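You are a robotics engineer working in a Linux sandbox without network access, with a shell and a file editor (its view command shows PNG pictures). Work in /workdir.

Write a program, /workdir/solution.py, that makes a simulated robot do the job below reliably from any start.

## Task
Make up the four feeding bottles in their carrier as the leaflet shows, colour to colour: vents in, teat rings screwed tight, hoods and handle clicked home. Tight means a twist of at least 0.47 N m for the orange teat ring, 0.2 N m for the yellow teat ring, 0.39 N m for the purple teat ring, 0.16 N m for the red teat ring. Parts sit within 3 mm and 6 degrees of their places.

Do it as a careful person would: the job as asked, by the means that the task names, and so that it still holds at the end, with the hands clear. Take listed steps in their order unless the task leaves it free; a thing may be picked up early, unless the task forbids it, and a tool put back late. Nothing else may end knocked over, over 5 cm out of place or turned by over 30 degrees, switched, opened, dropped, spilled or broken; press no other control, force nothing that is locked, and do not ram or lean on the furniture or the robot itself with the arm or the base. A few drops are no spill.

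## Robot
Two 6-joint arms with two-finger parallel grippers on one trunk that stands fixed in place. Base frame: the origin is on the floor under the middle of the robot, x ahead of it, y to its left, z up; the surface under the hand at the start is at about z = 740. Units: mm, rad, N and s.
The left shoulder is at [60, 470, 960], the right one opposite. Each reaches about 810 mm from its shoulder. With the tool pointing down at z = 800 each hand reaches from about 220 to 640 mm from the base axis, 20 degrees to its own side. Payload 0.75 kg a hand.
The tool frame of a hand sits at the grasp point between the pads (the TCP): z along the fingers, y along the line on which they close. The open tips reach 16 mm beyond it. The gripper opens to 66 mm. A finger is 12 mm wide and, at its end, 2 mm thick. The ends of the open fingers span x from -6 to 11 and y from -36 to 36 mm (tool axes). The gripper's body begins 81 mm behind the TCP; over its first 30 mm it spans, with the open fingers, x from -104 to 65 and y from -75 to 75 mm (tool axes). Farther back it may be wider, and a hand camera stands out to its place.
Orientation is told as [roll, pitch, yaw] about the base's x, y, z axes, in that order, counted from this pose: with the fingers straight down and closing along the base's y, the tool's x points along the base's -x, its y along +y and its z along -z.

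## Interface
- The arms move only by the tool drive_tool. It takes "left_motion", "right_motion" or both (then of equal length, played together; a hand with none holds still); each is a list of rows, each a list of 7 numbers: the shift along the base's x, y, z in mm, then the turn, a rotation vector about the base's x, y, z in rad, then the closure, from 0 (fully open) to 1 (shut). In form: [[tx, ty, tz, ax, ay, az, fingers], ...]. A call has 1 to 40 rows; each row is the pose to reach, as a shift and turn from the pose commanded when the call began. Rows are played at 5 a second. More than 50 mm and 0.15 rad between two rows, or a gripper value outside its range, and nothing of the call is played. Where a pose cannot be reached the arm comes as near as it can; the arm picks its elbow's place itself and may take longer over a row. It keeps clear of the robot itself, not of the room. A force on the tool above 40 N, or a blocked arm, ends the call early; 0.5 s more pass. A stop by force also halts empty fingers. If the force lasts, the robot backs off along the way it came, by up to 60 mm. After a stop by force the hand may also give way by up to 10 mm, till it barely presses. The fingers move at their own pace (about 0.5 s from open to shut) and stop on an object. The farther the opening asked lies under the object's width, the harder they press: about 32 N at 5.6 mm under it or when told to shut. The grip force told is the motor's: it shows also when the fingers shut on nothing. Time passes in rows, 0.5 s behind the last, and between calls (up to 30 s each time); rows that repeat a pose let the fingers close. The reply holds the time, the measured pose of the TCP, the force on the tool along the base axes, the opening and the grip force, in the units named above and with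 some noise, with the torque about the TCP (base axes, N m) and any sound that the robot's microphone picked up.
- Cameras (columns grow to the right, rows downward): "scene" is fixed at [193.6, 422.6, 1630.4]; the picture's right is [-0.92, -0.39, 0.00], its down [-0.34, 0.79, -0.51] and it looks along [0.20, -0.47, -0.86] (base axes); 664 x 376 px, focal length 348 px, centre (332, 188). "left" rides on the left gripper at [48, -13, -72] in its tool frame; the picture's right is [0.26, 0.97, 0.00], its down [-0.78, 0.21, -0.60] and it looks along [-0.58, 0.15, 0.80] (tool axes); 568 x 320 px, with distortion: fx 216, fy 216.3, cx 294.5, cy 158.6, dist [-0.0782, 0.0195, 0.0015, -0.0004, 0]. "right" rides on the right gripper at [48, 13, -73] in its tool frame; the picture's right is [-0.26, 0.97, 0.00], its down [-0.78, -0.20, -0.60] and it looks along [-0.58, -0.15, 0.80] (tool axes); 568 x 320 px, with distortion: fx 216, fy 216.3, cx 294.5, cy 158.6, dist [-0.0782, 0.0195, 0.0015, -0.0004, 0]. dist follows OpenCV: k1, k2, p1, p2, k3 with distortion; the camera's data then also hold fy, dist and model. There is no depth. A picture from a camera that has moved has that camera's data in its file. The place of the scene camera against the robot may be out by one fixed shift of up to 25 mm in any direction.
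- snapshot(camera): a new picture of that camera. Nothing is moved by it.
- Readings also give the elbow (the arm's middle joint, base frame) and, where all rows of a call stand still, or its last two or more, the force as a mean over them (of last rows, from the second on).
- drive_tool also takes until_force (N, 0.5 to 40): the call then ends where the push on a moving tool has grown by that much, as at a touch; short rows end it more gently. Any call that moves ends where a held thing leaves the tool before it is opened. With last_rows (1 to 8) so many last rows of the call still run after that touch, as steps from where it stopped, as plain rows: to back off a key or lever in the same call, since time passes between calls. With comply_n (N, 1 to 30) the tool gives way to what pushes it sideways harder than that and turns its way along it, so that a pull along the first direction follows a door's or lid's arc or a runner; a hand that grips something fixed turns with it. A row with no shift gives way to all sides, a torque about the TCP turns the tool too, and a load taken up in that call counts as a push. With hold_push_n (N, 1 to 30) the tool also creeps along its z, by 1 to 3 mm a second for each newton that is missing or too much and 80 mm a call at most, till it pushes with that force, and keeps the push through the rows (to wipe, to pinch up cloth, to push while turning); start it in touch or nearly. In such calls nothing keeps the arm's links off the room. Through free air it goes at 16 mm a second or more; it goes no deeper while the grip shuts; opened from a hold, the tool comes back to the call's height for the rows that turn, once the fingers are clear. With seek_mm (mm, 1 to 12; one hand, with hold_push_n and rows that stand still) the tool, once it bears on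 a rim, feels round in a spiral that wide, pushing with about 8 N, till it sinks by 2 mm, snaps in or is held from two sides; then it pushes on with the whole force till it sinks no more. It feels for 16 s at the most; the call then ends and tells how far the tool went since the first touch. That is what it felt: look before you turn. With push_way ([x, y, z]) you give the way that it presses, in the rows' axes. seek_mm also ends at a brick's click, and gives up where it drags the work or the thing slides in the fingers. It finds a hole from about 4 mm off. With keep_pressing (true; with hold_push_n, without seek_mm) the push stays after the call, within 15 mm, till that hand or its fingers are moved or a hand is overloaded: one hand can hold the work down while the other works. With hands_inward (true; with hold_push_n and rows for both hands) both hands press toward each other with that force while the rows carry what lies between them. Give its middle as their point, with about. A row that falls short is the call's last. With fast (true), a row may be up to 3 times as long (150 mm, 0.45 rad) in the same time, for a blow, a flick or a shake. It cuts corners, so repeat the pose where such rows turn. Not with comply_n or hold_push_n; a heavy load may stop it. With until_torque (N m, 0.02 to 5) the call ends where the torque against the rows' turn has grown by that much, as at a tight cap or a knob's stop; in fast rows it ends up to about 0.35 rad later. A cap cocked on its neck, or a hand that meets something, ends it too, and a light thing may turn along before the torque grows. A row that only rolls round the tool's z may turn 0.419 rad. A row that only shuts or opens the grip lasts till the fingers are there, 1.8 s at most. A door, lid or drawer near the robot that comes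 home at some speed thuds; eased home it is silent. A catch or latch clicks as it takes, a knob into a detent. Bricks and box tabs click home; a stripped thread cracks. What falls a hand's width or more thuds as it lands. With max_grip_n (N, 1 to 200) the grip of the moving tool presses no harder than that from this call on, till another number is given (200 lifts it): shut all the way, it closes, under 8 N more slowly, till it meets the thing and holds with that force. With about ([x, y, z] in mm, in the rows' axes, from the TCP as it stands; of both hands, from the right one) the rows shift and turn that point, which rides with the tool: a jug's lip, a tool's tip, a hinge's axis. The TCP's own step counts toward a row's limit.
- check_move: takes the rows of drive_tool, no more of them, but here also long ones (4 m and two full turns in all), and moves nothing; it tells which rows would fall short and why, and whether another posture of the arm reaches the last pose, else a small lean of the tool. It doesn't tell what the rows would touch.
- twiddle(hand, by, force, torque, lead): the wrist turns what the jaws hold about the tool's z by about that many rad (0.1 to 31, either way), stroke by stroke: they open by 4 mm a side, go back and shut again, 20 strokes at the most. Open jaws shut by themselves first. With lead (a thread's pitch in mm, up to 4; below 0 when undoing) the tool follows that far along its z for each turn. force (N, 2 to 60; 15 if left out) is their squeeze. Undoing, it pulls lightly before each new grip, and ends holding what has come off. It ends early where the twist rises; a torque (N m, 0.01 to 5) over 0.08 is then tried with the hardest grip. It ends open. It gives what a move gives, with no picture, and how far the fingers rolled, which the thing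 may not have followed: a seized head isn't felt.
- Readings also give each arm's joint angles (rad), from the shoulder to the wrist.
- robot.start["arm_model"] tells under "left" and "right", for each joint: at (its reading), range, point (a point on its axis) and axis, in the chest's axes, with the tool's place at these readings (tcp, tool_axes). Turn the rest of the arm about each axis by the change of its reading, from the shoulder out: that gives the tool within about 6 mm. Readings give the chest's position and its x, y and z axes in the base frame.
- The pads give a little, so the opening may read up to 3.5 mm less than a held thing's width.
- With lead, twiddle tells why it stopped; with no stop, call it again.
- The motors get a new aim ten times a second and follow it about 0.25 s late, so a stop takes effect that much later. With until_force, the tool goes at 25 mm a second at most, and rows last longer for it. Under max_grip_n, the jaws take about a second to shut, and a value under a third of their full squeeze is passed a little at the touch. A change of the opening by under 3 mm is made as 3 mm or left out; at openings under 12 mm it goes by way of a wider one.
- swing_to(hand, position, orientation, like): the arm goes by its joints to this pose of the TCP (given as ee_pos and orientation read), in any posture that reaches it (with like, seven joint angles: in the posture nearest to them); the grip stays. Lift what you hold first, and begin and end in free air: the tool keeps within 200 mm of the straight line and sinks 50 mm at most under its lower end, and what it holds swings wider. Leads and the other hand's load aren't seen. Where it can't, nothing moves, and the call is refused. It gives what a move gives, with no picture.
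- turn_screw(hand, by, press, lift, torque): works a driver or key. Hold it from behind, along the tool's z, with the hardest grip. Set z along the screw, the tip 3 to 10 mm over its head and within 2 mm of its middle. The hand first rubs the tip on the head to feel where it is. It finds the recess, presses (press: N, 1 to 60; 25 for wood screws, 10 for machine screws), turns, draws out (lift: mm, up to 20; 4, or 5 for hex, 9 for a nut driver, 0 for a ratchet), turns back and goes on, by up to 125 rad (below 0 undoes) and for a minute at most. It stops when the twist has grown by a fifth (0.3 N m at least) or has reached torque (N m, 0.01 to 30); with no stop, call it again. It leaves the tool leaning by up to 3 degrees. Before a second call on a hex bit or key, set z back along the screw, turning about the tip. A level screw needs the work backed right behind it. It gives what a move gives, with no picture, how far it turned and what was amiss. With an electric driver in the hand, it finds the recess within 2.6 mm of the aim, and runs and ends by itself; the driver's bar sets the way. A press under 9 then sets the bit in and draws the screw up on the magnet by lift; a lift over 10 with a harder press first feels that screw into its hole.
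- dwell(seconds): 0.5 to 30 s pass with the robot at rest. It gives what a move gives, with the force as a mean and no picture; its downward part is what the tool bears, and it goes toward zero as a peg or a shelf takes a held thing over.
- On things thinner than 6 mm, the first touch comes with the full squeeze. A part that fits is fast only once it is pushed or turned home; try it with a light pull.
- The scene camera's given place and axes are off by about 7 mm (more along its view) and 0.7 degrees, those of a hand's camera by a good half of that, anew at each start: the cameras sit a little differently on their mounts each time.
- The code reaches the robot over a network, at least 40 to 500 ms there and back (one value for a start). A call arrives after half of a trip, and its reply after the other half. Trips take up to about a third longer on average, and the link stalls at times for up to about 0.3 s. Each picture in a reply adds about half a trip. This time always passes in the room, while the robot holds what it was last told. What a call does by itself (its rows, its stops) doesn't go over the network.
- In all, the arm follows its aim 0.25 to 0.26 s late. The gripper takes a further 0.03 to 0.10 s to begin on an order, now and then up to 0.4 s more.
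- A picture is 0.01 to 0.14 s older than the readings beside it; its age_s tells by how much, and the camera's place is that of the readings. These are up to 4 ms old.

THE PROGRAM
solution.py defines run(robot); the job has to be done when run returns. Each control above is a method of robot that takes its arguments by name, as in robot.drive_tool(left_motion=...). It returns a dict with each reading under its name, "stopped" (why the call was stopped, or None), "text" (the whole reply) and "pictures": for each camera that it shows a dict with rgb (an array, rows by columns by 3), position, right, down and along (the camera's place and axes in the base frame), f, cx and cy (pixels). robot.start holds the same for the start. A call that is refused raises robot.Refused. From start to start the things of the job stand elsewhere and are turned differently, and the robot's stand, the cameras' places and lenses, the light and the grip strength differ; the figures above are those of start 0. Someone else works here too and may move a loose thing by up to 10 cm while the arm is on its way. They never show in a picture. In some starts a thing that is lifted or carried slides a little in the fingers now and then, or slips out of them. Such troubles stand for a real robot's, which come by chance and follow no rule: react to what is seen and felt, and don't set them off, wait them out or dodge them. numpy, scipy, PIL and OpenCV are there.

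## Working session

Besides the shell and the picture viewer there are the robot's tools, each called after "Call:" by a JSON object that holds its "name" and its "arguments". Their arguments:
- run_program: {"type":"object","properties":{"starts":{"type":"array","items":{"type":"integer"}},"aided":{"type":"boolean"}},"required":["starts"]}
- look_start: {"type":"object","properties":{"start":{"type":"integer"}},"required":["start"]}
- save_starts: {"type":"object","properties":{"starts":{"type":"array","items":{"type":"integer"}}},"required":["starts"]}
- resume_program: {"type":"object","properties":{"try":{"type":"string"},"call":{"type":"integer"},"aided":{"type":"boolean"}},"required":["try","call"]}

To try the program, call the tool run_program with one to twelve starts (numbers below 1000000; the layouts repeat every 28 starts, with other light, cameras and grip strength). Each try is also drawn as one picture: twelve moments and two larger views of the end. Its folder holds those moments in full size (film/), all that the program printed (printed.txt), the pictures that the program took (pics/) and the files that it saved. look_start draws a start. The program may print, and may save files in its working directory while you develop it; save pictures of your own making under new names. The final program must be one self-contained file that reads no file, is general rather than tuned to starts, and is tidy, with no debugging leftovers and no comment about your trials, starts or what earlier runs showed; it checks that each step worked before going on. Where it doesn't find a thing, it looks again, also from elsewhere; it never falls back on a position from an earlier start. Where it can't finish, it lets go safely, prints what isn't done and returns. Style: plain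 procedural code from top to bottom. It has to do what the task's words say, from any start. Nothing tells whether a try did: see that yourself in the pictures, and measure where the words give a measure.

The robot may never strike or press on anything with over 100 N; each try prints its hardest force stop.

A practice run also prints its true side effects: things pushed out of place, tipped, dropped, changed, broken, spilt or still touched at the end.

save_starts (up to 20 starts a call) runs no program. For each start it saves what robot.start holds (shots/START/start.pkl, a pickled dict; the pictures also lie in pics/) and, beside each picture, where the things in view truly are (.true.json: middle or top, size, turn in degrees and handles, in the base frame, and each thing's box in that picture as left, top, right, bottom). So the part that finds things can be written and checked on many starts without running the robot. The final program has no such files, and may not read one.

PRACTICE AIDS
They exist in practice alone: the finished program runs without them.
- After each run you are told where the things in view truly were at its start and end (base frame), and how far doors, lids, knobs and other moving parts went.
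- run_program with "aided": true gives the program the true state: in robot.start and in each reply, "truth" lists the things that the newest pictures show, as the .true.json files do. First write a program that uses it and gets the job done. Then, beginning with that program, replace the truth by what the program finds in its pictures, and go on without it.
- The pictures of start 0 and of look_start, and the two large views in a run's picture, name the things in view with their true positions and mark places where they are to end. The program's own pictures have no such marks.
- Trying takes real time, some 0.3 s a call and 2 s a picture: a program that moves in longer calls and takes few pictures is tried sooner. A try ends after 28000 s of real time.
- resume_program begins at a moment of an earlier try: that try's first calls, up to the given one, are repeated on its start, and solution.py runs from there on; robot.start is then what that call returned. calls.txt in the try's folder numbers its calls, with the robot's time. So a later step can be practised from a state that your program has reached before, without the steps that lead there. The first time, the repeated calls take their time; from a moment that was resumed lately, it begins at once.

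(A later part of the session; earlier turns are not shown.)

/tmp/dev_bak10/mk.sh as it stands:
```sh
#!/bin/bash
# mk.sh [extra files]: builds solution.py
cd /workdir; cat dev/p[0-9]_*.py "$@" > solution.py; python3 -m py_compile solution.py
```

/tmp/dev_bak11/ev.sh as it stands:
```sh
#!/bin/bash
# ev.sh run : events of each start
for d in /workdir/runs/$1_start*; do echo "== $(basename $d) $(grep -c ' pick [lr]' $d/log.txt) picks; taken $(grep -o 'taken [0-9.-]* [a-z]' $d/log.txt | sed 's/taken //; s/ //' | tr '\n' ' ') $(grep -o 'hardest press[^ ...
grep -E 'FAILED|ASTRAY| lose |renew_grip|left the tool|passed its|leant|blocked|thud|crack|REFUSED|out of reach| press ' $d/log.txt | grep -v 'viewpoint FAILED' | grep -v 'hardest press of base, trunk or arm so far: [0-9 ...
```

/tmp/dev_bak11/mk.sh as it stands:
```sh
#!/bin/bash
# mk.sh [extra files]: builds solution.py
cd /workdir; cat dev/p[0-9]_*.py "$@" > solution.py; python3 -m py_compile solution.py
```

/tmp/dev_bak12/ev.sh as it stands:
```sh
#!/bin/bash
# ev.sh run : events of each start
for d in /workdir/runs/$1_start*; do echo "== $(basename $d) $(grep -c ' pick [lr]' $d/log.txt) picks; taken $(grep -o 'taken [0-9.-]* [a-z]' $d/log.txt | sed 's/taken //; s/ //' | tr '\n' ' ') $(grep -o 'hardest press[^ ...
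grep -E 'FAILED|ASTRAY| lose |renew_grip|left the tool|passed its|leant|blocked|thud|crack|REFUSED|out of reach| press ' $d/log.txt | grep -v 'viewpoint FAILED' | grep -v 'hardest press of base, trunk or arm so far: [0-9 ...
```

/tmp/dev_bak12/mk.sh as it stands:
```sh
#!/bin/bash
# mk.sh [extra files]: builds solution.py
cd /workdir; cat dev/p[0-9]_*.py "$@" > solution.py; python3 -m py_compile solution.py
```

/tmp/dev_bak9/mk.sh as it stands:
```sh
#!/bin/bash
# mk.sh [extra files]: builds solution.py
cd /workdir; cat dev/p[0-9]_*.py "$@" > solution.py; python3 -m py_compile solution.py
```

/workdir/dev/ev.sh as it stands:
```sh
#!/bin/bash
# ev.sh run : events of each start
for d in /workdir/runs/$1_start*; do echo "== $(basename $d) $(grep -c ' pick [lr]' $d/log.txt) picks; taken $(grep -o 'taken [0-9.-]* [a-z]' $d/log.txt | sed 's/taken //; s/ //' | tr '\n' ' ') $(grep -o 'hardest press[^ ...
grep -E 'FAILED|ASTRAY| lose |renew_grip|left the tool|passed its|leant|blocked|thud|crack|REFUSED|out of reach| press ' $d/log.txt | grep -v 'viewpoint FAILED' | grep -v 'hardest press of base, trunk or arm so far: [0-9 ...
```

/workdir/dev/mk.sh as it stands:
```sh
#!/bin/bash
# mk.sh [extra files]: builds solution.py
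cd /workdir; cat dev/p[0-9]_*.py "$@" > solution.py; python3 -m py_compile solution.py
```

```bash
cd /workdir/dev; cat p1_base.py p2_things.py
```

```text
"""Make up four feeding bottles in their carrier: bottles, vents, teat rings, hoods, handle.

The hand cameras fit the known shapes of the parts; one filter holds the poses of all parts together with the
errors of both arms. Lengths are in mm; in six-vectors (shift, turn) the turn is in hundredths of a radian.
"""
import os
os.environ["OPENBLAS_NUM_THREADS"] = "1"
import re
from itertools import product
import cv2
import numpy as np
from scipy.ndimage import map_coordinates
from scipy.sparse.csgraph import dijkstra
from scipy.spatial.transform import Rotation

HANDS = ('left', 'right')
OTHER = {'left': 'right', 'right': 'left'}
JOINTS = [0, 1, 3, 4, 5, 6]
CRAD = 0.01
TABLE, TRAY = 740.0, 744.0
OPEN = 66.0
UP = np.array([0.0, 0.0, 1.0])
DOWN_TOOL = np.diag([-1.0, 1.0, -1.0])

S = {}


# ---------------------------------------------------------------- poses

def rot(v):
    return cv2.Rodrigues(np.array(v, float))[0]


def rotvec(R):
    return Rotation.from_matrix(R).as_rotvec()


def plane_turn(a, i, j):
    R = np.zeros(np.shape(a) + (3, 3))
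    R[..., i, i] = R[..., j, j] = np.cos(a)
    R[..., j, i] = np.sin(a)
    R[..., i, j] = -R[..., j, i]
    R[..., 3 - i - j, 3 - i - j] = 1
    return R


def rot_y(a):
    return plane_turn(a, 2, 0)


def rot_z(a):
    return plane_turn(a, 0, 1)


def frame(p=(0, 0, 0), R=np.eye(3)):
    T = np.zeros(np.broadcast_shapes(np.shape(p)[:-1], R.shape[:-2]) + (4, 4))
    T[..., :3, :3], T[..., :3, 3], T[..., 3, 3] = R, p, 1
    return T


def inverse(T):
    return frame(-T[:3, 3] @ T[:3, :3], T[:3, :3].T)


def apply(T, X):
    return np.asarray(X, float) @ T[:3, :3].T + T[:3, 3]


def nudged(T, d):
    return frame(T[:3, 3] + d[:3], rot(d[3:] * CRAD) @ T[:3, :3])


def shifted(T, d):
    return frame(T[..., :3, 3] + d, T[..., :3, :3])


def twist(A, B):
    """The shift and turn that lead from pose A to pose B."""
    return np.r_[B[:3, 3] - A[:3, 3], rotvec(B[:3, :3] @ A[:3, :3].T) / CRAD]


def lever(r):
    """Carries a twist over to a point that lies r away."""
    M = np.eye(6)
    M[:3, 3:] = CRAD * np.array([[0, r[2], -r[1]], [-r[2], 0, r[0]], [r[1], -r[0], 0]])
    return M


def norm(v):
    return float(np.linalg.norm(v))


def unit(v):
    return np.asarray(v, float) / (norm(v) + 1e-12)


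def heading(a):
    return np.array([np.cos(a), np.sin(a), 0.0])


def wrap(a):
    return (a + np.pi) % (2 * np.pi) - np.pi


def angle(a, b):
    return float(np.arccos(np.clip(unit(a) @ unit(b), -1, 1)))


def swing(a, b):
    """The smallest rotation that turns direction a into b."""
    axis = np.cross(a, b)
    return rot(unit(axis if norm(axis) > 1e-9 else np.cross(a, [0.6, 0.8, 0])) * angle(a, b))


def ramp(x, a, b):
    return np.clip((x - a) / (b - a), 0, 1)


# ---------------------------------------------------------------- arms

# Errors of an arm: joint zeros, its foot, the camera's mount, and what is left over near the present posture.
ARM_SIGMA = np.array([2, 2, 3, 6, 4, 6, 5, 5, 5, 1, 1, 0.5, 3.5, 3, 4.5, 0.4, 0.4, 0.4, 0.6, 0.6, 0.6, 0.25, 0.25, 0.25])
ARM_STATE = {'left': slice(0, 24), 'right': slice(24, 48)}


def read_pose(reply, hand):
    return frame(reply[hand + '_ee_pos'], Rotation.from_euler('xyz', reply[hand + '_orientation']).as_matrix() @ DOWN_TOOL)


def picture_pose(picture):
    u, _, vt = np.linalg.svd(np.array([picture['right'], picture['down'], picture['along']], float).T)
    return frame(picture['position'], u @ vt)


def make_arm(start, hand):
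    model = start['arm_model'][hand]
    point, at = np.array(model['point']), model['at']
    upper = point[3] - point[1]
    return dict(shoulder=point[1] + start['chest position'], sign=np.sign(model['axis'][0][2]),
                upper=norm(upper), fore=norm(point[5] - point[3]), tool=norm(model['tcp'] - point[5]),
                bend=angle(upper, UP) * np.sign(np.cross(UP, upper) @ model['axis'][1]) - at[1],
                limits=np.array(model['range'])[JOINTS], error=np.zeros(24), looked=None, closure=0.0, lag=np.zeros(6),
                mounted=0, casts=[], gain=1.0)


def links(hand, q):
    """The elbow, the wrist and the tool's axes at joint angles q."""
    arm = S[hand]
    q = np.moveaxis(q, -1, 0)
    turn = rot_z(arm['sign'] * q[0])
    forearm = turn @ rot_y(q[1] + q[2])
    elbow = arm['shoulder'] + arm['upper'] * (turn @ rot_y(q[1] + arm['bend']))[..., 2]
    R = forearm @ rot_z(arm['sign'] * q[3]) @ rot_y(q[4]) @ rot_z(arm['sign'] * q[5])
    return elbow, elbow + arm['fore'] * forearm[..., 2], R


def forward(hand, q):
    """The tool's pose that the robot reads at joint angles q."""
    _, wrist, R = links(hand, q)
    return frame(wrist + S[hand]['tool'] * R[..., 2], R)


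def backward(hand, T, side):
    """The joint angles for a pose as it is read, the wrist bent to the side that this sign tells; stretched if too far."""
    arm = S[hand]
    x, y, z = np.moveaxis(T[..., :3, 3] - arm['tool'] * T[..., :3, 2] - arm['shoulder'], -1, 0)
    u, f = arm['upper'], arm['fore']
    azimuth = np.arctan2(y, x)
    elbow = np.arccos(np.clip((x * x + y * y + z * z - u * u - f * f) / (2 * u * f), -1, 1))
    a = np.arctan2(np.hypot(x, y), z) - np.arctan2(f * np.sin(elbow), u + f * np.cos(elbow))
    M = rot_y(-a - elbow) @ rot_z(-azimuth) @ T[..., :3, :3]
    side = np.copysign(1, side)
    return np.stack([arm['sign'] * azimuth, a - arm['bend'], elbow + arm['bend'],
                     arm['sign'] * np.arctan2(side * M[..., 1, 2], side * M[..., 0, 2]),
                     side * np.arccos(np.clip(M[..., 2, 2], -1, 1)),
                     arm['sign'] * np.arctan2(side * M[..., 2, 1], -side * M[..., 2, 0])], -1)


def foot_error(hand, error):
    shoulder = frame(S[hand]['shoulder'])
    return nudged(shoulder, error[6:12]) @ inverse(shoulder)


def true_tool(hand, q, error=None):
    error = S[hand]['error'] if error is None else error
    return foot_error(hand, error) @ forward(hand, q + error[:6] * CRAD) @ nudged(np.eye(4), error[18:])


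def true_camera(hand, q, error=None):
    error = S[hand]['error'] if error is None else error
    return true_tool(hand, q, error) @ nudged(S[hand]['mount'], error[12:18])


def joints_for(hand, T, side):
    """The joint readings at which the tool truly has pose T."""
    error = S[hand]['error']
    plain = inverse(foot_error(hand, error)) @ T @ inverse(nudged(np.eye(4), error[18:]))
    return backward(hand, plain, side) - error[:6] * CRAD


def tool(hand):
    return true_tool(hand, S[hand]['q'])


def take_readings(reply):
    S['reply'] = reply
    for hand in HANDS:
        S[hand]['q'] = backward(hand, read_pose(reply, hand), reply[hand + '_joint angles'][JOINTS[4]])
        S[hand]['opening'] = reply[hand + '_opening']
    return reply


# ---------------------------------------------------------------- the things

COLOURS = ('red', 'orange', 'yellow', 'purple')
SHADES = COLOURS + ('blue', 'white', 'green', 'clear')
SOCKETS = {'yellow': (45, 45), 'orange': (-45, 45), 'purple': (-45, -45), 'red': (45, -45)}
ROW = (-99, -33, 33, 99)
ROWS = {'bottle': 50.5, 'ring': -62.0, 'hood': 22.0}
VENT_SEAT = frame((0, 0, 41.5))
RING_SEAT = frame((0, 0, 99))
HOOD_SEAT = frame((0, 0, 14))
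HANDLE_SEAT = frame((0, 0, 11), rot_z(np.pi / 2))
PEGS = {'left': [(-55, y) for y in ROW], 'right': [(82, 0)]}


def socket_seat(colour):
    return frame((*SOCKETS[colour], 6))


def piece(profile, shades, sharp=None, place=None):
    """A body of revolution: (radius, height) corners, a shade for each side, and the corners that give clean edges."""
    profile = np.array(profile, float)
    shades = [shades] * (len(profile) - 1) if isinstance(shades, str) else shades
    return dict(profile=profile, shades=np.array([SHADES.index(s) for s in shades]),
                sharp=range(len(profile)) if sharp is None else sharp, place=np.eye(4) if place is None else place)


def shape(kind, colour):
    if kind == 'socket':
        return [piece([(29.5, 5), (29.7, 30), (31.4, 36), (27.3, 36), (25.8, 30), (25.6, 5)], colour, [2, 3])]
    if kind == 'carrier':
        sockets = [dict(shape('socket', c)[0], place=frame((*xy, 0))) for c, xy in SOCKETS.items()]
        return sockets + [piece([(10, 4), (10, 36), (5.5, 36), (5.5, 10)], 'white', [])]
    if kind == 'bottle':
        return [piece([(0, 0), (25, 0), (25, 60.5), (24.6, 82.2), (18, 97), (18, 112), (0, 112)],
                      ['clear', 'clear', colour, 'clear', 'clear', 'clear'], [2, 3])]
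    if kind == 'vent':
        return [piece([(0, 0), (4.6, 0), (4.65, 58.5), (13.45, 63.6), (13.5, 70.6), (17.45, 70.6), (17.7, 74.5), (0, 74.5)], 'blue')]
    if kind == 'ring':
        return [piece([(0, 0), (24.15, 0), (23.8, 12.2), (20.8, 12.4), (20.6, 18.4), (19.9, 19.2), (15, 21.5)], colour, [1, 2, 4, 5]),
                piece([(16, 20), (15, 32), (7, 41), (7, 54), (0, 57)], 'clear', [])]
    if kind == 'hood':
        return [piece([(0, 0), (22.95, 0), (22.8, 20), (22.4, 25.6), (19.6, 38.4), (17.7, 42.7), (14.2, 46), (7.8, 47.7), (0, 48.1)], colour)]
    if kind == 'tray':
        return [piece([(8.5, 0), (8.5, 36), (0, 36)], 'green', [], frame((*xy, 0))) for xy in PEGS[colour]]
    rod = [(0, -37), (3.6, -35.9), (5.7, -31.8), (5.7, 31.8), (3.6, 35.9), (0, 37)]
    bar = [piece(rod, 'blue', place=frame((x, 0, 187 + z), swing(UP, (0, 1, 0)))) for x, z in product((-2.3, 2.3), repeat=2)]
    return bar + [piece([(0, 0), (5, 0), (5, 25), (10, 25), (10, 33), (7.2, 40), (7.2, 180)], 'white', [5, 6])]


def cylinder(r, a, b):
    """A row of: middle, axis, radius, half length, rounding."""
    a, b = (np.array(p if np.ndim(p) else (0, 0, p), float) for p in (a, b))
    return np.r_[(a + b) / 2, unit(b - a), r, norm(b - a) / 2, 0]


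def bulk(kind, colour):
    """The room that a thing takes up."""
    if kind == 'carrier':
        parts = [(31.5, (*xy, 0), (*xy, 36)) for xy in SOCKETS.values()] + [(10, 0, 36), (105, 0, 5)]
    elif kind == 'tray':
        corners = [(108, 138, 6), (-108, 138, 6), (-108, -138, 6), (108, -138, 6)]
        parts = [(9, (*xy, 0), (*xy, 36)) for xy in PEGS[colour]] + [(4, corners[k - 1], corners[k]) for k in range(4)]
    else:
        parts = {'bottle': [(25, 0, 85), (22.5, 85, 92), (19.5, 92, 112)], 'vent': [(5, 0, 60), (14, 60, 71), (18, 71, 74.5)],
                 'ring': [(23.8, 0, 14), (21, 14, 22), (16, 22, 36), (8, 36, 57)], 'hood': [(23, 0, 30), (21, 30, 42), (16, 42, 48)],
                 'handle': [(7.5, 0, 181), (10, 25, 36), (8.5, (0, -36, 187), (0, 36, 187))]}[kind]
    return np.array([cylinder(*part) for part in parts])


def standing(xy, yaw=0.0):
    """How unsure the pose of a thing that stands on something is."""
    return np.array([xy, xy, 0.3, 0.3, 0.3, yaw])


def add_thing(kind, colour, pose, sigma):
    n = len(S['P'])
    free = [k for k in range(48, n + 1, 6) if all(t['state'].start != k for t in S['things'])][0]
    S['P'] = np.pad(S['P'], (0, 6 * (free == n)))
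    thing = dict(kind=kind, colour=colour, state=slice(free, free + 6), pieces=shape(kind, colour), bulk=bulk(kind, colour),
                 name=colour + ' ' + kind if colour else kind, support=0.0, points=0, shown=False, lost=False, home=False,
                 misses=0, turned=0.0, resisted=False)
    S['things'].append(thing)
    put(thing, None, pose, sigma)
    return thing


def drop_thing(thing):
    S['things'] = [t for t in S['things'] if t is not thing]


def things(kind, colour=None):
    return [t for t in S['things'] if t['kind'] == kind and colour in (None, t['colour'])]


def the(kind, colour=None):
    return next(iter(things(kind, colour)), None)


def among(thing, some):
    return any(thing is t for t in some)


def riders(on):
    return [t for t in S['things'] if t['on'] is on or (on in HANDS and t['on'] == on)]


def family(thing):
    return [thing] + [t for rider in riders(thing) for t in family(rider)]


def part_on(thing, kind):
    return next((t for t in riders(thing) if t['kind'] == kind), None)


def vented(bottle):
    vent = part_on(bottle, 'vent')
    return vent is not None and (vent['home'] or part_on(bottle, 'ring') is not None)


def root_of(thing):
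    return root_of(thing['on']) if isinstance(thing['on'], dict) else thing


def held_by(hand):
    return next(iter(riders(hand)), None)


def base_pose(on):
    return np.eye(4) if on is None else tool(on) if on in HANDS else where(on)


def where(thing):
    return base_pose(thing['on']) @ thing['pose']


def floor_under(X):
    """The height of the table or the tray under points."""
    on_tray = [(np.abs(apply(inverse(where(tray)), X)[..., :2]) < (112, 142)).all(-1) for tray in things('tray')]
    return np.where(np.any(on_tray, 0), TRAY, TABLE) if on_tray else TRAY


def put(thing, on, pose, sigma):
    """From now on the thing is at this pose and rides on a hand, on another thing or on nothing."""
    thing['on'], thing['pose'] = on, inverse(base_pose(on)) @ pose
    S['P'][thing['state'], :] = 0
    S['P'][:, thing['state']] = 0
    loosen(thing, sigma)


def loosen(thing, sigma):
    """Adds doubt about a thing's pose; sigma is told along the axes of what it rides on, and a held thing turns about the grip."""
    M = lever(thing['pose'][:3, 3] * (thing['on'] in HANDS))
    S['P'][thing['state'], thing['state']] += M @ np.diag(np.square(sigma)) @ M.T


def lose(thing):
    """A thing that has fallen is kept out of sight, far under its last place, till it is found again."""
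    for part in riders(thing) if part_on(thing, 'ring') is None else ():
        lose(part)
    put(thing, None, frame((*where(thing)[:2, 3], 0)), standing(30))
    thing.update(lost=True, home=False, turned=0.0, resisted=False)


def arm_jacobian(pose_of, hand, q):
    error = S[hand]['error']
    T = pose_of(hand, q, error)
    J = np.zeros((6, len(S['P'])))
    for k, step in enumerate(np.eye(24) * 1e-3):
        D = pose_of(hand, q, error + step)
        W = D[:3, :3] @ T[:3, :3].T
        J[:, ARM_STATE[hand].start + k] = np.r_[D[:3, 3] - T[:3, 3], np.array([W[2, 1], W[0, 2], W[1, 0]]) / CRAD] / 1e-3
    return J


def thing_jacobian(thing):
    on = thing['on']
    base = base_pose(on)
    if on is None:
        J = np.zeros((6, len(S['P'])))
    else:
        J = arm_jacobian(true_tool, on, S[on]['q']) if on in HANDS else thing_jacobian(on)
        J = lever(base[:3, :3] @ thing['pose'][:3, 3]) @ J
    J[:, thing['state']] = np.kron(np.eye(2), base[:3, :3])
    return J


def save_state():
    return {h: S[h]['error'].copy() for h in HANDS}, [t['pose'] for t in S['things']]


def set_state(saved, change):
    for hand in HANDS:
        S[hand]['error'] = saved[0][hand] + change[ARM_STATE[hand]]
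    for thing, pose in zip(S['things'], saved[1]):
        thing['pose'] = nudged(pose, change[thing['state']])
```

```bash
cd /workdir/dev; cat p9_ring.py p9_z.py
```

```text
# ---------------------------------------------------------------- screwing a ring on

TWISTS = {'orange': 0.47, 'yellow': 0.2, 'purple': 0.39, 'red': 0.16}
ROLL = 2.8
BY_BAND, BY_RING = (0, 0), (2, 0)
THREAD = 9.5
RETREAT = 50.0


def first_grip(thing, only):
    """Costs that allow nothing but the first of a thing's grips, and that with one hand."""
    shape = grip_poses(thing).shape[:2]
    return lambda hand: np.where((np.arange(shape[0])[:, None] == 0) & (hand == only), np.zeros(shape), np.inf)


def ring_posture(bottle_pose, hold, height, roll):
    """The right arm's posture that has the ring in line with the bottle at a height over its foot; hold is the ring's pose in the hand."""
    T = bottle_pose @ frame(UP * height) @ inverse(hold)
    for _ in range(2):
        q = joints_for('right', T, 1)
        T = bottle_pose @ frame(R=rot_z(-S['right']['sign'] * (roll - q[..., 5]))) @ np.linalg.inv(bottle_pose) @ T
    return joints_for('right', T, 1)


def station(bottle, hold):
    """The left arm's posture that holds the bottle low, where the right hand can turn the ring on it and the left one can draw back."""
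    x, y, z, turn = (a.ravel() for a in np.meshgrid(np.arange(260, 500, 20), np.arange(-240, 121, 30), TRAY + np.array([25, 55, 100, 150, 190]), np.arange(-0.9, 0.91, 0.3)))
    here = where(bottle)
    azimuth = np.arctan2(y - S['left']['shoulder'][1], x - S['left']['shoulder'][0]) + turn
    righting = swing(here[:3, 2], UP)
    along = righting @ tool('left')[:3, 2]
    poses = frame(np.c_[x, y, z], rot_z(azimuth - np.arctan2(along[1], along[0])) @ righting @ here[:3, :3])
    left, cost = postures('left', np.stack([backed(poses @ inverse(bottle['pose']), by) for by in (0, RETREAT / 2, RETREAT)], 1))
    right = [ring_posture(poses, hold, height, 0.0) for height in (95, 150)]
    front = apply(inverse(S['desk']), poses[:, :3, 3])[:, 0]
    cost = cost + 0.5 * (strain(right[0]) + strain(right[1])) + (z - TRAY) / 60 + 3 * ramp(front, -70, -150)
    solids = solids_but(bottle, held_by('right'))
    order = np.argsort(cost)[:np.isfinite(cost).sum()]
    for some in (order[k:k + 40] for k in range(0, len(order), 40)):
        gap = clearance('left', left[some, 0], S['left']['opening'], solids, load_balls('left'))
        for k in range(3):
            gap = np.minimum(gap, clearance('left', left[some, k], OPEN, solids))
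        for roll in np.arange(-2.8, 2.9, 0.7):
            gap = np.minimum(gap, clearance('right', right[0][some] + (0, 0, 0, 0, 0, roll), OPEN, solids))
        if (gap > 15).any():
            return left[some[gap > 15][0], 0]
    return None


def astray(thing):
    """Whether a held part has slid too far in the fingers, or the bottle has tipped toward the left hand, where the right one would graze it."""
    return thing['on'] in HANDS and (slid(thing) > (9 if thing['kind'] == 'bottle' else 7) or thing['on'] == 'left' and thing['pose'][2, 2] < -0.11)


def ring_height(bottle, hold):
    return (inverse(where(bottle)) @ tool('right') @ hold)[2, 3]


def felt_twist():
    """The torque against tightening, the wrist's own friction included."""
    return -float(read_pose(S['reply'], 'right')[:3, 2] @ S['reply']['right_torque'])


def turn_ring(axis, hold, heights, roll, **options):
    """Rolls the right wrist to an angle, round a fixed axis and from one height on it to another."""
    start = S['right']['q'][5]
    shares = np.linspace(0, 1, 2 + int(abs(roll - start) / 0.14))[1:]
    path = [ring_posture(axis, hold, np.interp(s, (0, 1), heights), start + s * (roll - start)) for s in shares]
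    return follow('right', path, free=False, **options)


def land_ring(bottle, ring):
    """Brings the ring down over the bottle's neck. Gives the bottle's pose before they touched."""
    def over(pose, height):
        return true_tool('right', ring_posture(pose, ring['pose'], height, -ROLL))

    above = over(where(bottle), 150)
    if not travel('right', joints_for('right', shifted(above, -30 * above[:3, 0]), 1)):
        return None
    loosen(bottle, IN_HAND * 0.7)
    loosen(ring, IN_HAND * 0.3)
    look('right')
    look('left')
    move('right', over(where(bottle), 150), over(where(bottle), 126), step=15)
    for aside, direction in ((0, 0), (0, 0), (1.8, 0), (1.8, 2.1), (1.8, 4.2)):
        look('left')
        look('right')
        if not (holding('left') and holding('right')) or astray(bottle) or astray(ring):
            break
        axis = shifted(where(bottle), aside * heading(direction))
        for _ in range(5):
            if norm(twist(tool('right'), over(axis, 124))[:2]) < 1.1:
                break
            move('right', over(axis, 124))
        move('right', over(axis, 109), step=4, free=False)
        if ring_height(bottle, ring['pose']) < 114:
            move('right', over(axis, 101), step=4, free=False)
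            if ring_height(bottle, ring['pose']) < 110:
                return axis
        move('right', over(axis, 128), step=8)
        loosen(bottle, IN_HAND * 0.7)
    move('right', shifted(tool('right'), 20 * UP))
    return None


def release_ring(bottle, ring, axis, hold):
    """Lets go of the ring on the bottle and finds both anew."""
    if not holding('left'):
        return
    height = ring_height(bottle, hold)
    moved = (tool('right') @ hold)[:3, 3] - apply(where(bottle), UP * height)
    put(bottle, 'left', shifted(where(bottle), moved * ramp(norm(moved), 2, 5)), IN_HAND * (1 + norm(moved) / 8))
    lean_on('right', ring_posture(axis, hold, height, S['right']['q'][5]), np.zeros(3), 1)
    set_grip('right', OPEN, max_grip_n=200)
    put(ring, bottle, where(bottle) @ (RING_SEAT if ring['home'] else frame(UP * height)), np.array([0.3, 0.3, 1.5, 1.0, 1.0, 0]))
    look('right')
    look('left')


def start_thread(bottle, ring):
    """Sets the ring on and gives it its first turn; takes it off again if it binds."""
    axis, hold = land_ring(bottle, ring), ring['pose']
    if axis is None:
        return False
    for roll in np.linspace(-ROLL, ROLL, 4)[1:]:
        if not turn_ring(axis, hold, (96, 96), roll, until_torque=0.25):
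            turn_ring(axis, hold, (104, 112), -ROLL, until_torque=0.5)
            move('right', shifted(tool('right'), 35 * UP), step=5, until_force=12)
            if ring_height(bottle, hold) > 120 or not holding('right'):
                return False
            break
        S['frictions'].append(felt_twist())
    ring['turned'] = S['right']['q'][5] + ROLL
    release_ring(bottle, ring, axis, hold)
    return holding('left')


def twist_on(needed, before):
    """Twists the ring on in ever smaller steps, till it has twice taken the needed torque with some to spare, or takes no more.

    Gives the torques between ring and bottle, each the mean of what both hands felt."""
    goal, felt, peak = 1.15 * needed + 0.06, [0.0], S['right']['q'][5]
    while sorted(before + felt)[-2] < goal and S['right']['q'][5] < min(peak + 0.1, ROLL + 0.15):
        step = np.clip((goal - max(before + felt)) / (5 * needed), 0.025, min(0.15, 0.6 * needed))
        if not (drive('right', [command('right') + (0, 0, 0, 0, 0, step)] * 3) and holding('left')):
            break
        felt.append((felt_twist() - np.median(S['frictions']) - S['reply']['left_torque'][2] - 0.01) / 2)
        peak = S['right']['q'][5] if felt[-1] == max(felt) else peak
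    return felt


def leave_to_right(bottle, ring, hold):
    """The left hand lets go and leaves the bottle to the right one, which has it by the ring."""
    drive('right', [S['right']['q'] - sag('right', S['right']['q'])] * 2)
    set_grip('left', OPEN)
    put(bottle, 'right', tool('right') @ hold @ inverse(RING_SEAT), IN_HAND * 1.5)
    put(ring, bottle, where(bottle) @ RING_SEAT, standing(0.5))
    bottle.update(grip=BY_RING, height=106, width=47, wide=OPEN, lost=False)
    look('left')


def renew_grip(bottle, ring, hold):
    """The left hand takes the bottle afresh while the right one has it by the ring."""
    height, depth, width = grips_of(bottle)[0, :3]
    leave_to_right(bottle, ring, hold)
    settle('left', shifted(tool('left'), apply(where(bottle), UP * height) - apply(tool('left'), (3, 0, depth))), 1.2)
    set_grip('left', 0)
    put(bottle, 'left', where(bottle), IN_HAND)
    bottle.update(grip=BY_BAND, height=height, width=width)


def tighten(bottle, ring, hold):
    """Gives the torque that the ring has taken. Where the bottle slips too soon, it is gripped afresh."""
    needed, felt = TWISTS[ring['colour']], [0.0]
    drive('right', [command('right')] * 3, max_grip_n=200)
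    for attempt in range(4):
        if attempt:
            renew_grip(bottle, ring, hold)
        felt += twist_on(needed, felt)
        taken = np.mean(sorted(felt)[-2:])
        if not (0.3 < taken < needed + 0.07 and S['right']['q'][5] < ROLL - 0.1 and holding('left')):
            break
    return taken


def run_down(bottle, ring):
    """One more stroke: runs the ring down in a light grip and, once it sits, tightens it in a hard one.

    A ring that resists elsewhere than at the end of its thread has to do so again in another grip."""
    hold, height = inverse(grip_poses(ring)[0, 0]), ring['pose'][2, 3] - 3
    start, end = -1.2 if ring['resisted'] else -ROLL, ROLL - 0.6
    drive('right', [np.r_[command('right')[:5], start]])
    look('right')
    axis = where(bottle)
    settle('right', true_tool('right', ring_posture(axis, hold, height, start)), 1.5)
    hold, taken = hold @ frame(UP * 3), 0.0
    for _ in range(4):
        set_grip('right', 0, max_grip_n=8)
        heights = height - 0.6 * (np.array([S['right']['q'][5], end]) - start)
        if S['right']['opening'] < 42 or turn_ring(axis, hold, heights, end, until_torque=0.07) or not holding('left'):
            break
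        taken = tighten(bottle, ring, hold)
        if taken > 0.1 or S['right']['q'][5] > end - 0.2:
            break
    resists = taken > TWISTS[ring['colour']] + 0.02
    ring['turned'] += S['right']['q'][5] - start
    ring['home'] = resists and (ring['resisted'] or abs(ring['turned'] - THREAD) < 0.9)
    ring['resisted'] = resists
    if S['right']['opening'] > 42 and (not holding('left') or ring['home'] and suits_right_hand(bottle)):
        leave_to_right(bottle, ring, hold)
        move('left', backed(tool('left'), RETREAT))
        look('left')
    else:
        release_ring(bottle, ring, axis, hold)


def suits_right_hand(bottle):
    seat = where(the('carrier')) @ socket_seat(bottle['colour'])
    return leaving_costs('right', bottle, seat)[BY_RING] + 1 < leaving_costs('left', bottle, seat)[BY_BAND]


def hold_out(bottle, ring):
    """Takes the bottle with the left hand and the ring with the right one, and holds the bottle ready."""
    for part in (ring, bottle):
        if astray(part):
            put_down(part['on'])
    parts = [(bottle, 'left')] + [(ring, 'right')] * (ring['on'] is not bottle)
    if not (all(vented(bottle) and take(part, first_grip(part, hand)) for part, hand in parts) and bottle['on'] == 'left' and vented(bottle)):
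        return False
    left = station(bottle, ring['pose'] if ring['on'] == 'right' else inverse(grip_poses(ring)[0, 0]))
    return left is not None and approach('left', left, left[None]) and holding('left')


def screw_ring(ring):
    bottle = the('bottle', ring['colour'])
    for _ in range(4):
        if not hold_out(bottle, ring):
            return False
        if ring['on'] is bottle:
            if not travel('right', ring_posture(where(bottle), inverse(grip_poses(ring)[0, 0]), 150, -ROLL)):
                continue
        elif not start_thread(bottle, ring):
            continue
        for _ in range(4):
            if holding('left') and not ring['home'] and not astray(bottle):
                run_down(bottle, ring)
        if held_by('right') is None:
            move('right', backed(tool('right'), 75))
            rest('right')
        if ring['home']:
            return True
    return False


# ---------------------------------------------------------------- the job

def seat_bottle(bottle):
    return bring(bottle, the('carrier'), socket_seat(bottle['colour']))


def loose_vents():
    return [t for t in things('vent') if not isinstance(t['on'], dict) and not t['lost']]


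def fit_vent(bottle):
    if part_on(bottle, 'vent'):
        return bring(part_on(bottle, 'vent'), bottle, VENT_SEAT)
    if not search(loose_vents, where(the('tray', 'left'))[:3, 3]):
        return False
    onward = np.minimum(leaving_costs('left', loose_vents()[0], where(bottle) @ VENT_SEAT), 50)
    vent = min(loose_vents(), key=lambda t: np.minimum(grip_costs('left', t, where(t)) + onward, 100).min() + t['misses'])
    vent['misses'] += 3
    return bring(vent, bottle, VENT_SEAT)


def press(thing, height):
    """Presses on a thing's top with the shut fingertips until it snaps in."""
    azimuth, tilt, flip = (a.ravel() for a in np.meshgrid(AZIMUTHS[::2], np.radians(np.arange(0, 61, 10)), (0, 1)))
    R = tool_axes(azimuth, tilt, flip)
    corner = np.where(tilt == 0, 3.4, np.where(flip, -1.6, 8.4))
    tools = frame(UP * height - corner[:, None] * R[..., 0] - 16.3 * R[..., 2], R)
    options = {hand: rate(hand, thing, where(thing), shifted(tools, 4 * UP), 0, 0) for hand in HANDS}
    cost, hand, k = best_grip({hand: cost + 2 * tilt + 0.2 * np.abs(q[:, 0] - S[hand]['q']).sum(1) for hand, (cost, q) in options.items()})
    lines = options[hand][1][k]
    if not (np.isfinite(cost) and approach(hand, lines[2], lines[[0, 3]])):
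        return False
    look(hand)
    set_opening(hand, 0)
    settle(hand, shifted(where(thing) @ tools[k], 8 * UP), 1.0)
    S['snapped'] = False
    thing['home'] = push_home(hand, where(thing) @ tools[k], (10, 18, 24, 29, 33, 36))
    move(hand, shifted(tool(hand), 15 * UP), backed(shifted(tool(hand), 15 * UP), 45))
    set_grip(hand, OPEN)
    loosen(thing, np.array([0.5, 0.5, 2.0, 1.0, 1.0, 0]))
    return hand


def click_on(thing, on, seat, height):
    """Seats a thing that snaps in and presses on it if it has not done so in the grip. If that fails too, it counts as loose."""
    if thing['on'] is not on and not bring(thing, on, seat, True):
        return False
    if not thing['home']:
        hand = press(thing, height) or nearer_hand(where(thing)[:3, 3])
        if confirm(thing, seat, hand) and not thing['home']:
            put(thing, None, where(thing), UNSEATED)
    return thing['home']


def click_hood(hood):
    return click_on(hood, the('ring', hood['colour']), HOOD_SEAT, 48)


def click_handle(handle):
    """Where no hand can both take the handle and set it in the right way round, it first stands it in turned."""
    def cost(seat):
        return best_grip({hand: taking[hand] + leaving_costs(hand, handle, where(carrier) @ seat) for hand in HANDS})[0]

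    carrier = the('carrier')
    if handle['on'] is None and upright(handle):
        taking = {hand: grip_costs(hand, handle, where(handle)) for hand in HANDS}
        if cost(HANDLE_SEAT) > 8:
            turned = min((HANDLE_SEAT @ frame(UP, rot_z(a)) for a in AZIMUTHS[3:36:3]), key=cost)
            if cost(turned) < 8 and bring(handle, carrier, turned):
                put(handle, None, where(handle), doubt(handle, 2))
    return click_on(handle, carrier, HANDLE_SEAT, 194)


def far_first(kind, hand):
    carrier = where(the('carrier'))
    return sorted(things(kind), key=lambda t: -norm((carrier @ socket_seat(t['colour']))[:3, 3] - S[hand]['shoulder']))


def open_steps():
    """What is still to do, in the leaflet's order: a description, the step, the thing that it is about, and whether it can begin."""
    bottles, rings, hoods = far_first('bottle', 'left'), far_first('ring', 'left'), far_first('hood', 'right')
    steps = [('is not in its socket', seat_bottle, t, True) for t in bottles if not t['home']]
    steps += [('has no vent', fit_vent, t, t['home'] and not part_on(t, 'ring')) for t in bottles if not vented(t)]
    steps += [('is not screwed tight', screw_ring, t, vented(the('bottle', t['colour']))) for t in rings if not t['home']]
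    steps += [('is not clicked home', click_hood, t, the('ring', t['colour'])['home'] and the('bottle', t['colour'])['home'])
              for t in hoods if not t['home']]
    steps += [('is not clicked home', click_handle, t, True) for t in things('handle') if not t['home']]
    return [('the %s %s' % (thing['name'], words), step, thing, ready) for words, step, thing, ready in steps]


def work():
    """Takes the first open step again and again; one that has failed five times is left out."""
    failures = []
    for _ in range(80):
        steps = [(words, step, thing) for words, step, thing, ready in open_steps() if ready and failures.count(words) < 5]
        if not steps:
            break
        words, step, thing = steps[0]
        if not (all(put_down(hand) for hand in HANDS if held_by(hand) is not thing) and step(thing)):
            failures.append(words)


def run(robot):
    begin(robot)
    if not survey():
        print('Nothing is done. Not found:', ', '.join(missing(set(RESTS))))
        return
    work()
    for hand in HANDS:
        put_down(hand)
        rest(hand)
    for words, *_ in open_steps():
        print('Not done:', words)
```

```bash
cd /workdir/dev; grep -n "shown" p*.py; sed -n '/^def absorb/,/^def calibrate/p' p3_vision.py; W=260 ./ev.sh 045 2>/dev/null | grep -n "221" | head -20; grep -n "mistaken" /workdir/runs/04[45]_start*/log.txt | head -20
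```

```text
p2_things.py:81:                 name=colour + ' ' + kind if colour else kind, support=0.0, points=0, shown=False, lost=False, home=False,
p3_vision.py:241:    shown = np.pad(view['small'][shade], rim + pad)[window] * visible
p3_vision.py:243:                        for a, b in ((shown, inside), (shown, around), (visible, inside)))
p3_vision.py:319:        thing['shown'] |= central and area > max(30, 0.5 * mask.sum())
p3_vision.py:338:        thing.update(support=0.0, points=0, shown=False)
p4_find.py:228:        elif thing['shown'] and support < 0.3 and thing['on'] is None:
p4_find.py:231:        if doubted and (thing['shown'] or slid(thing) > 9):
def absorb(view, wanted):
    """Fits things to a picture. A thing's support is then the share of its open outline that was found, its points their number."""
    for thing in wanted:
        thing.update(support=0.0, points=0, shown=False)
    saved, change, posterior = save_state(), np.zeros(len(S['P'])), S['P']
    coarse = coarse_sights(view, wanted)
    if not coarse:
        return
    change, _ = correct(view, coarse, saved, change, 3.0, 1.0)
    wanted = [t for t in wanted if any(sight[0] is t for sight in coarse) or t['kind'] == 'handle' and t['on'] in HANDS]
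    for reach in (7, 4, 3, 2):
        if reach in (7, 3):
            edges = expected_edges(view, wanted)
        sights = []
        for thing, points, normal, inner in edges:
            Y = apply(inverse(camera(view)) @ where(thing), points)
            uv = project(view, Y)
            found, good, free = find_edges(view, uv, normal, inner, reach)
            close = good & (np.linalg.norm(found - uv, axis=1) < np.maximum(1.0, 0.5 * view['f'] / np.linalg.norm(Y, axis=1)))
            thing.update(support=close.sum() / (free.sum() + 3), points=close.sum())
            if good.sum() >= 4 and (reach > 3 or thing['support'] > 0.3):
                sights.append((thing, points[good], normal[good], found[good]))
        change, posterior = correct(view, sights, saved, change, 0.3 * reach, 0.25)
    S['P'] = posterior


def calibrate_mount(view):
25:== 045_start221 24 picks; taken 0.32y 0.26r 0.62o 0.53p  
```

```bash
cd /workdir/dev; ./mk.sh; cp /workdir/solution.py /tmp/solution_clean_v1.py; rm -rf /tmp/dev_bak13; cp -r /workdir/dev /tmp/dev_bak13; wc /workdir/solution.py; grep -n "print(\|open(\|pickle\|truth\|import " /workdir/solution.py; python3 -m pyflakes /workdir/solution.py 2>&1 | head; df -h /workdir | tail -1
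```

```text
  2391  15139 113428 /workdir/solution.py
6:import os
8:import re
9:from itertools import product
10:import cv2
11:import numpy as np
12:from scipy.ndimage import map_coordinates
13:from scipy.sparse.csgraph import dijkstra
14:from scipy.spatial.transform import Rotation
2384:        print('Nothing is done. Not found:', ', '.join(missing(set(RESTS))))
2391:        print('Not done:', words)
python3.13: No module named pyflakes
/dev/vda        252G   23G   59G  28% /
```

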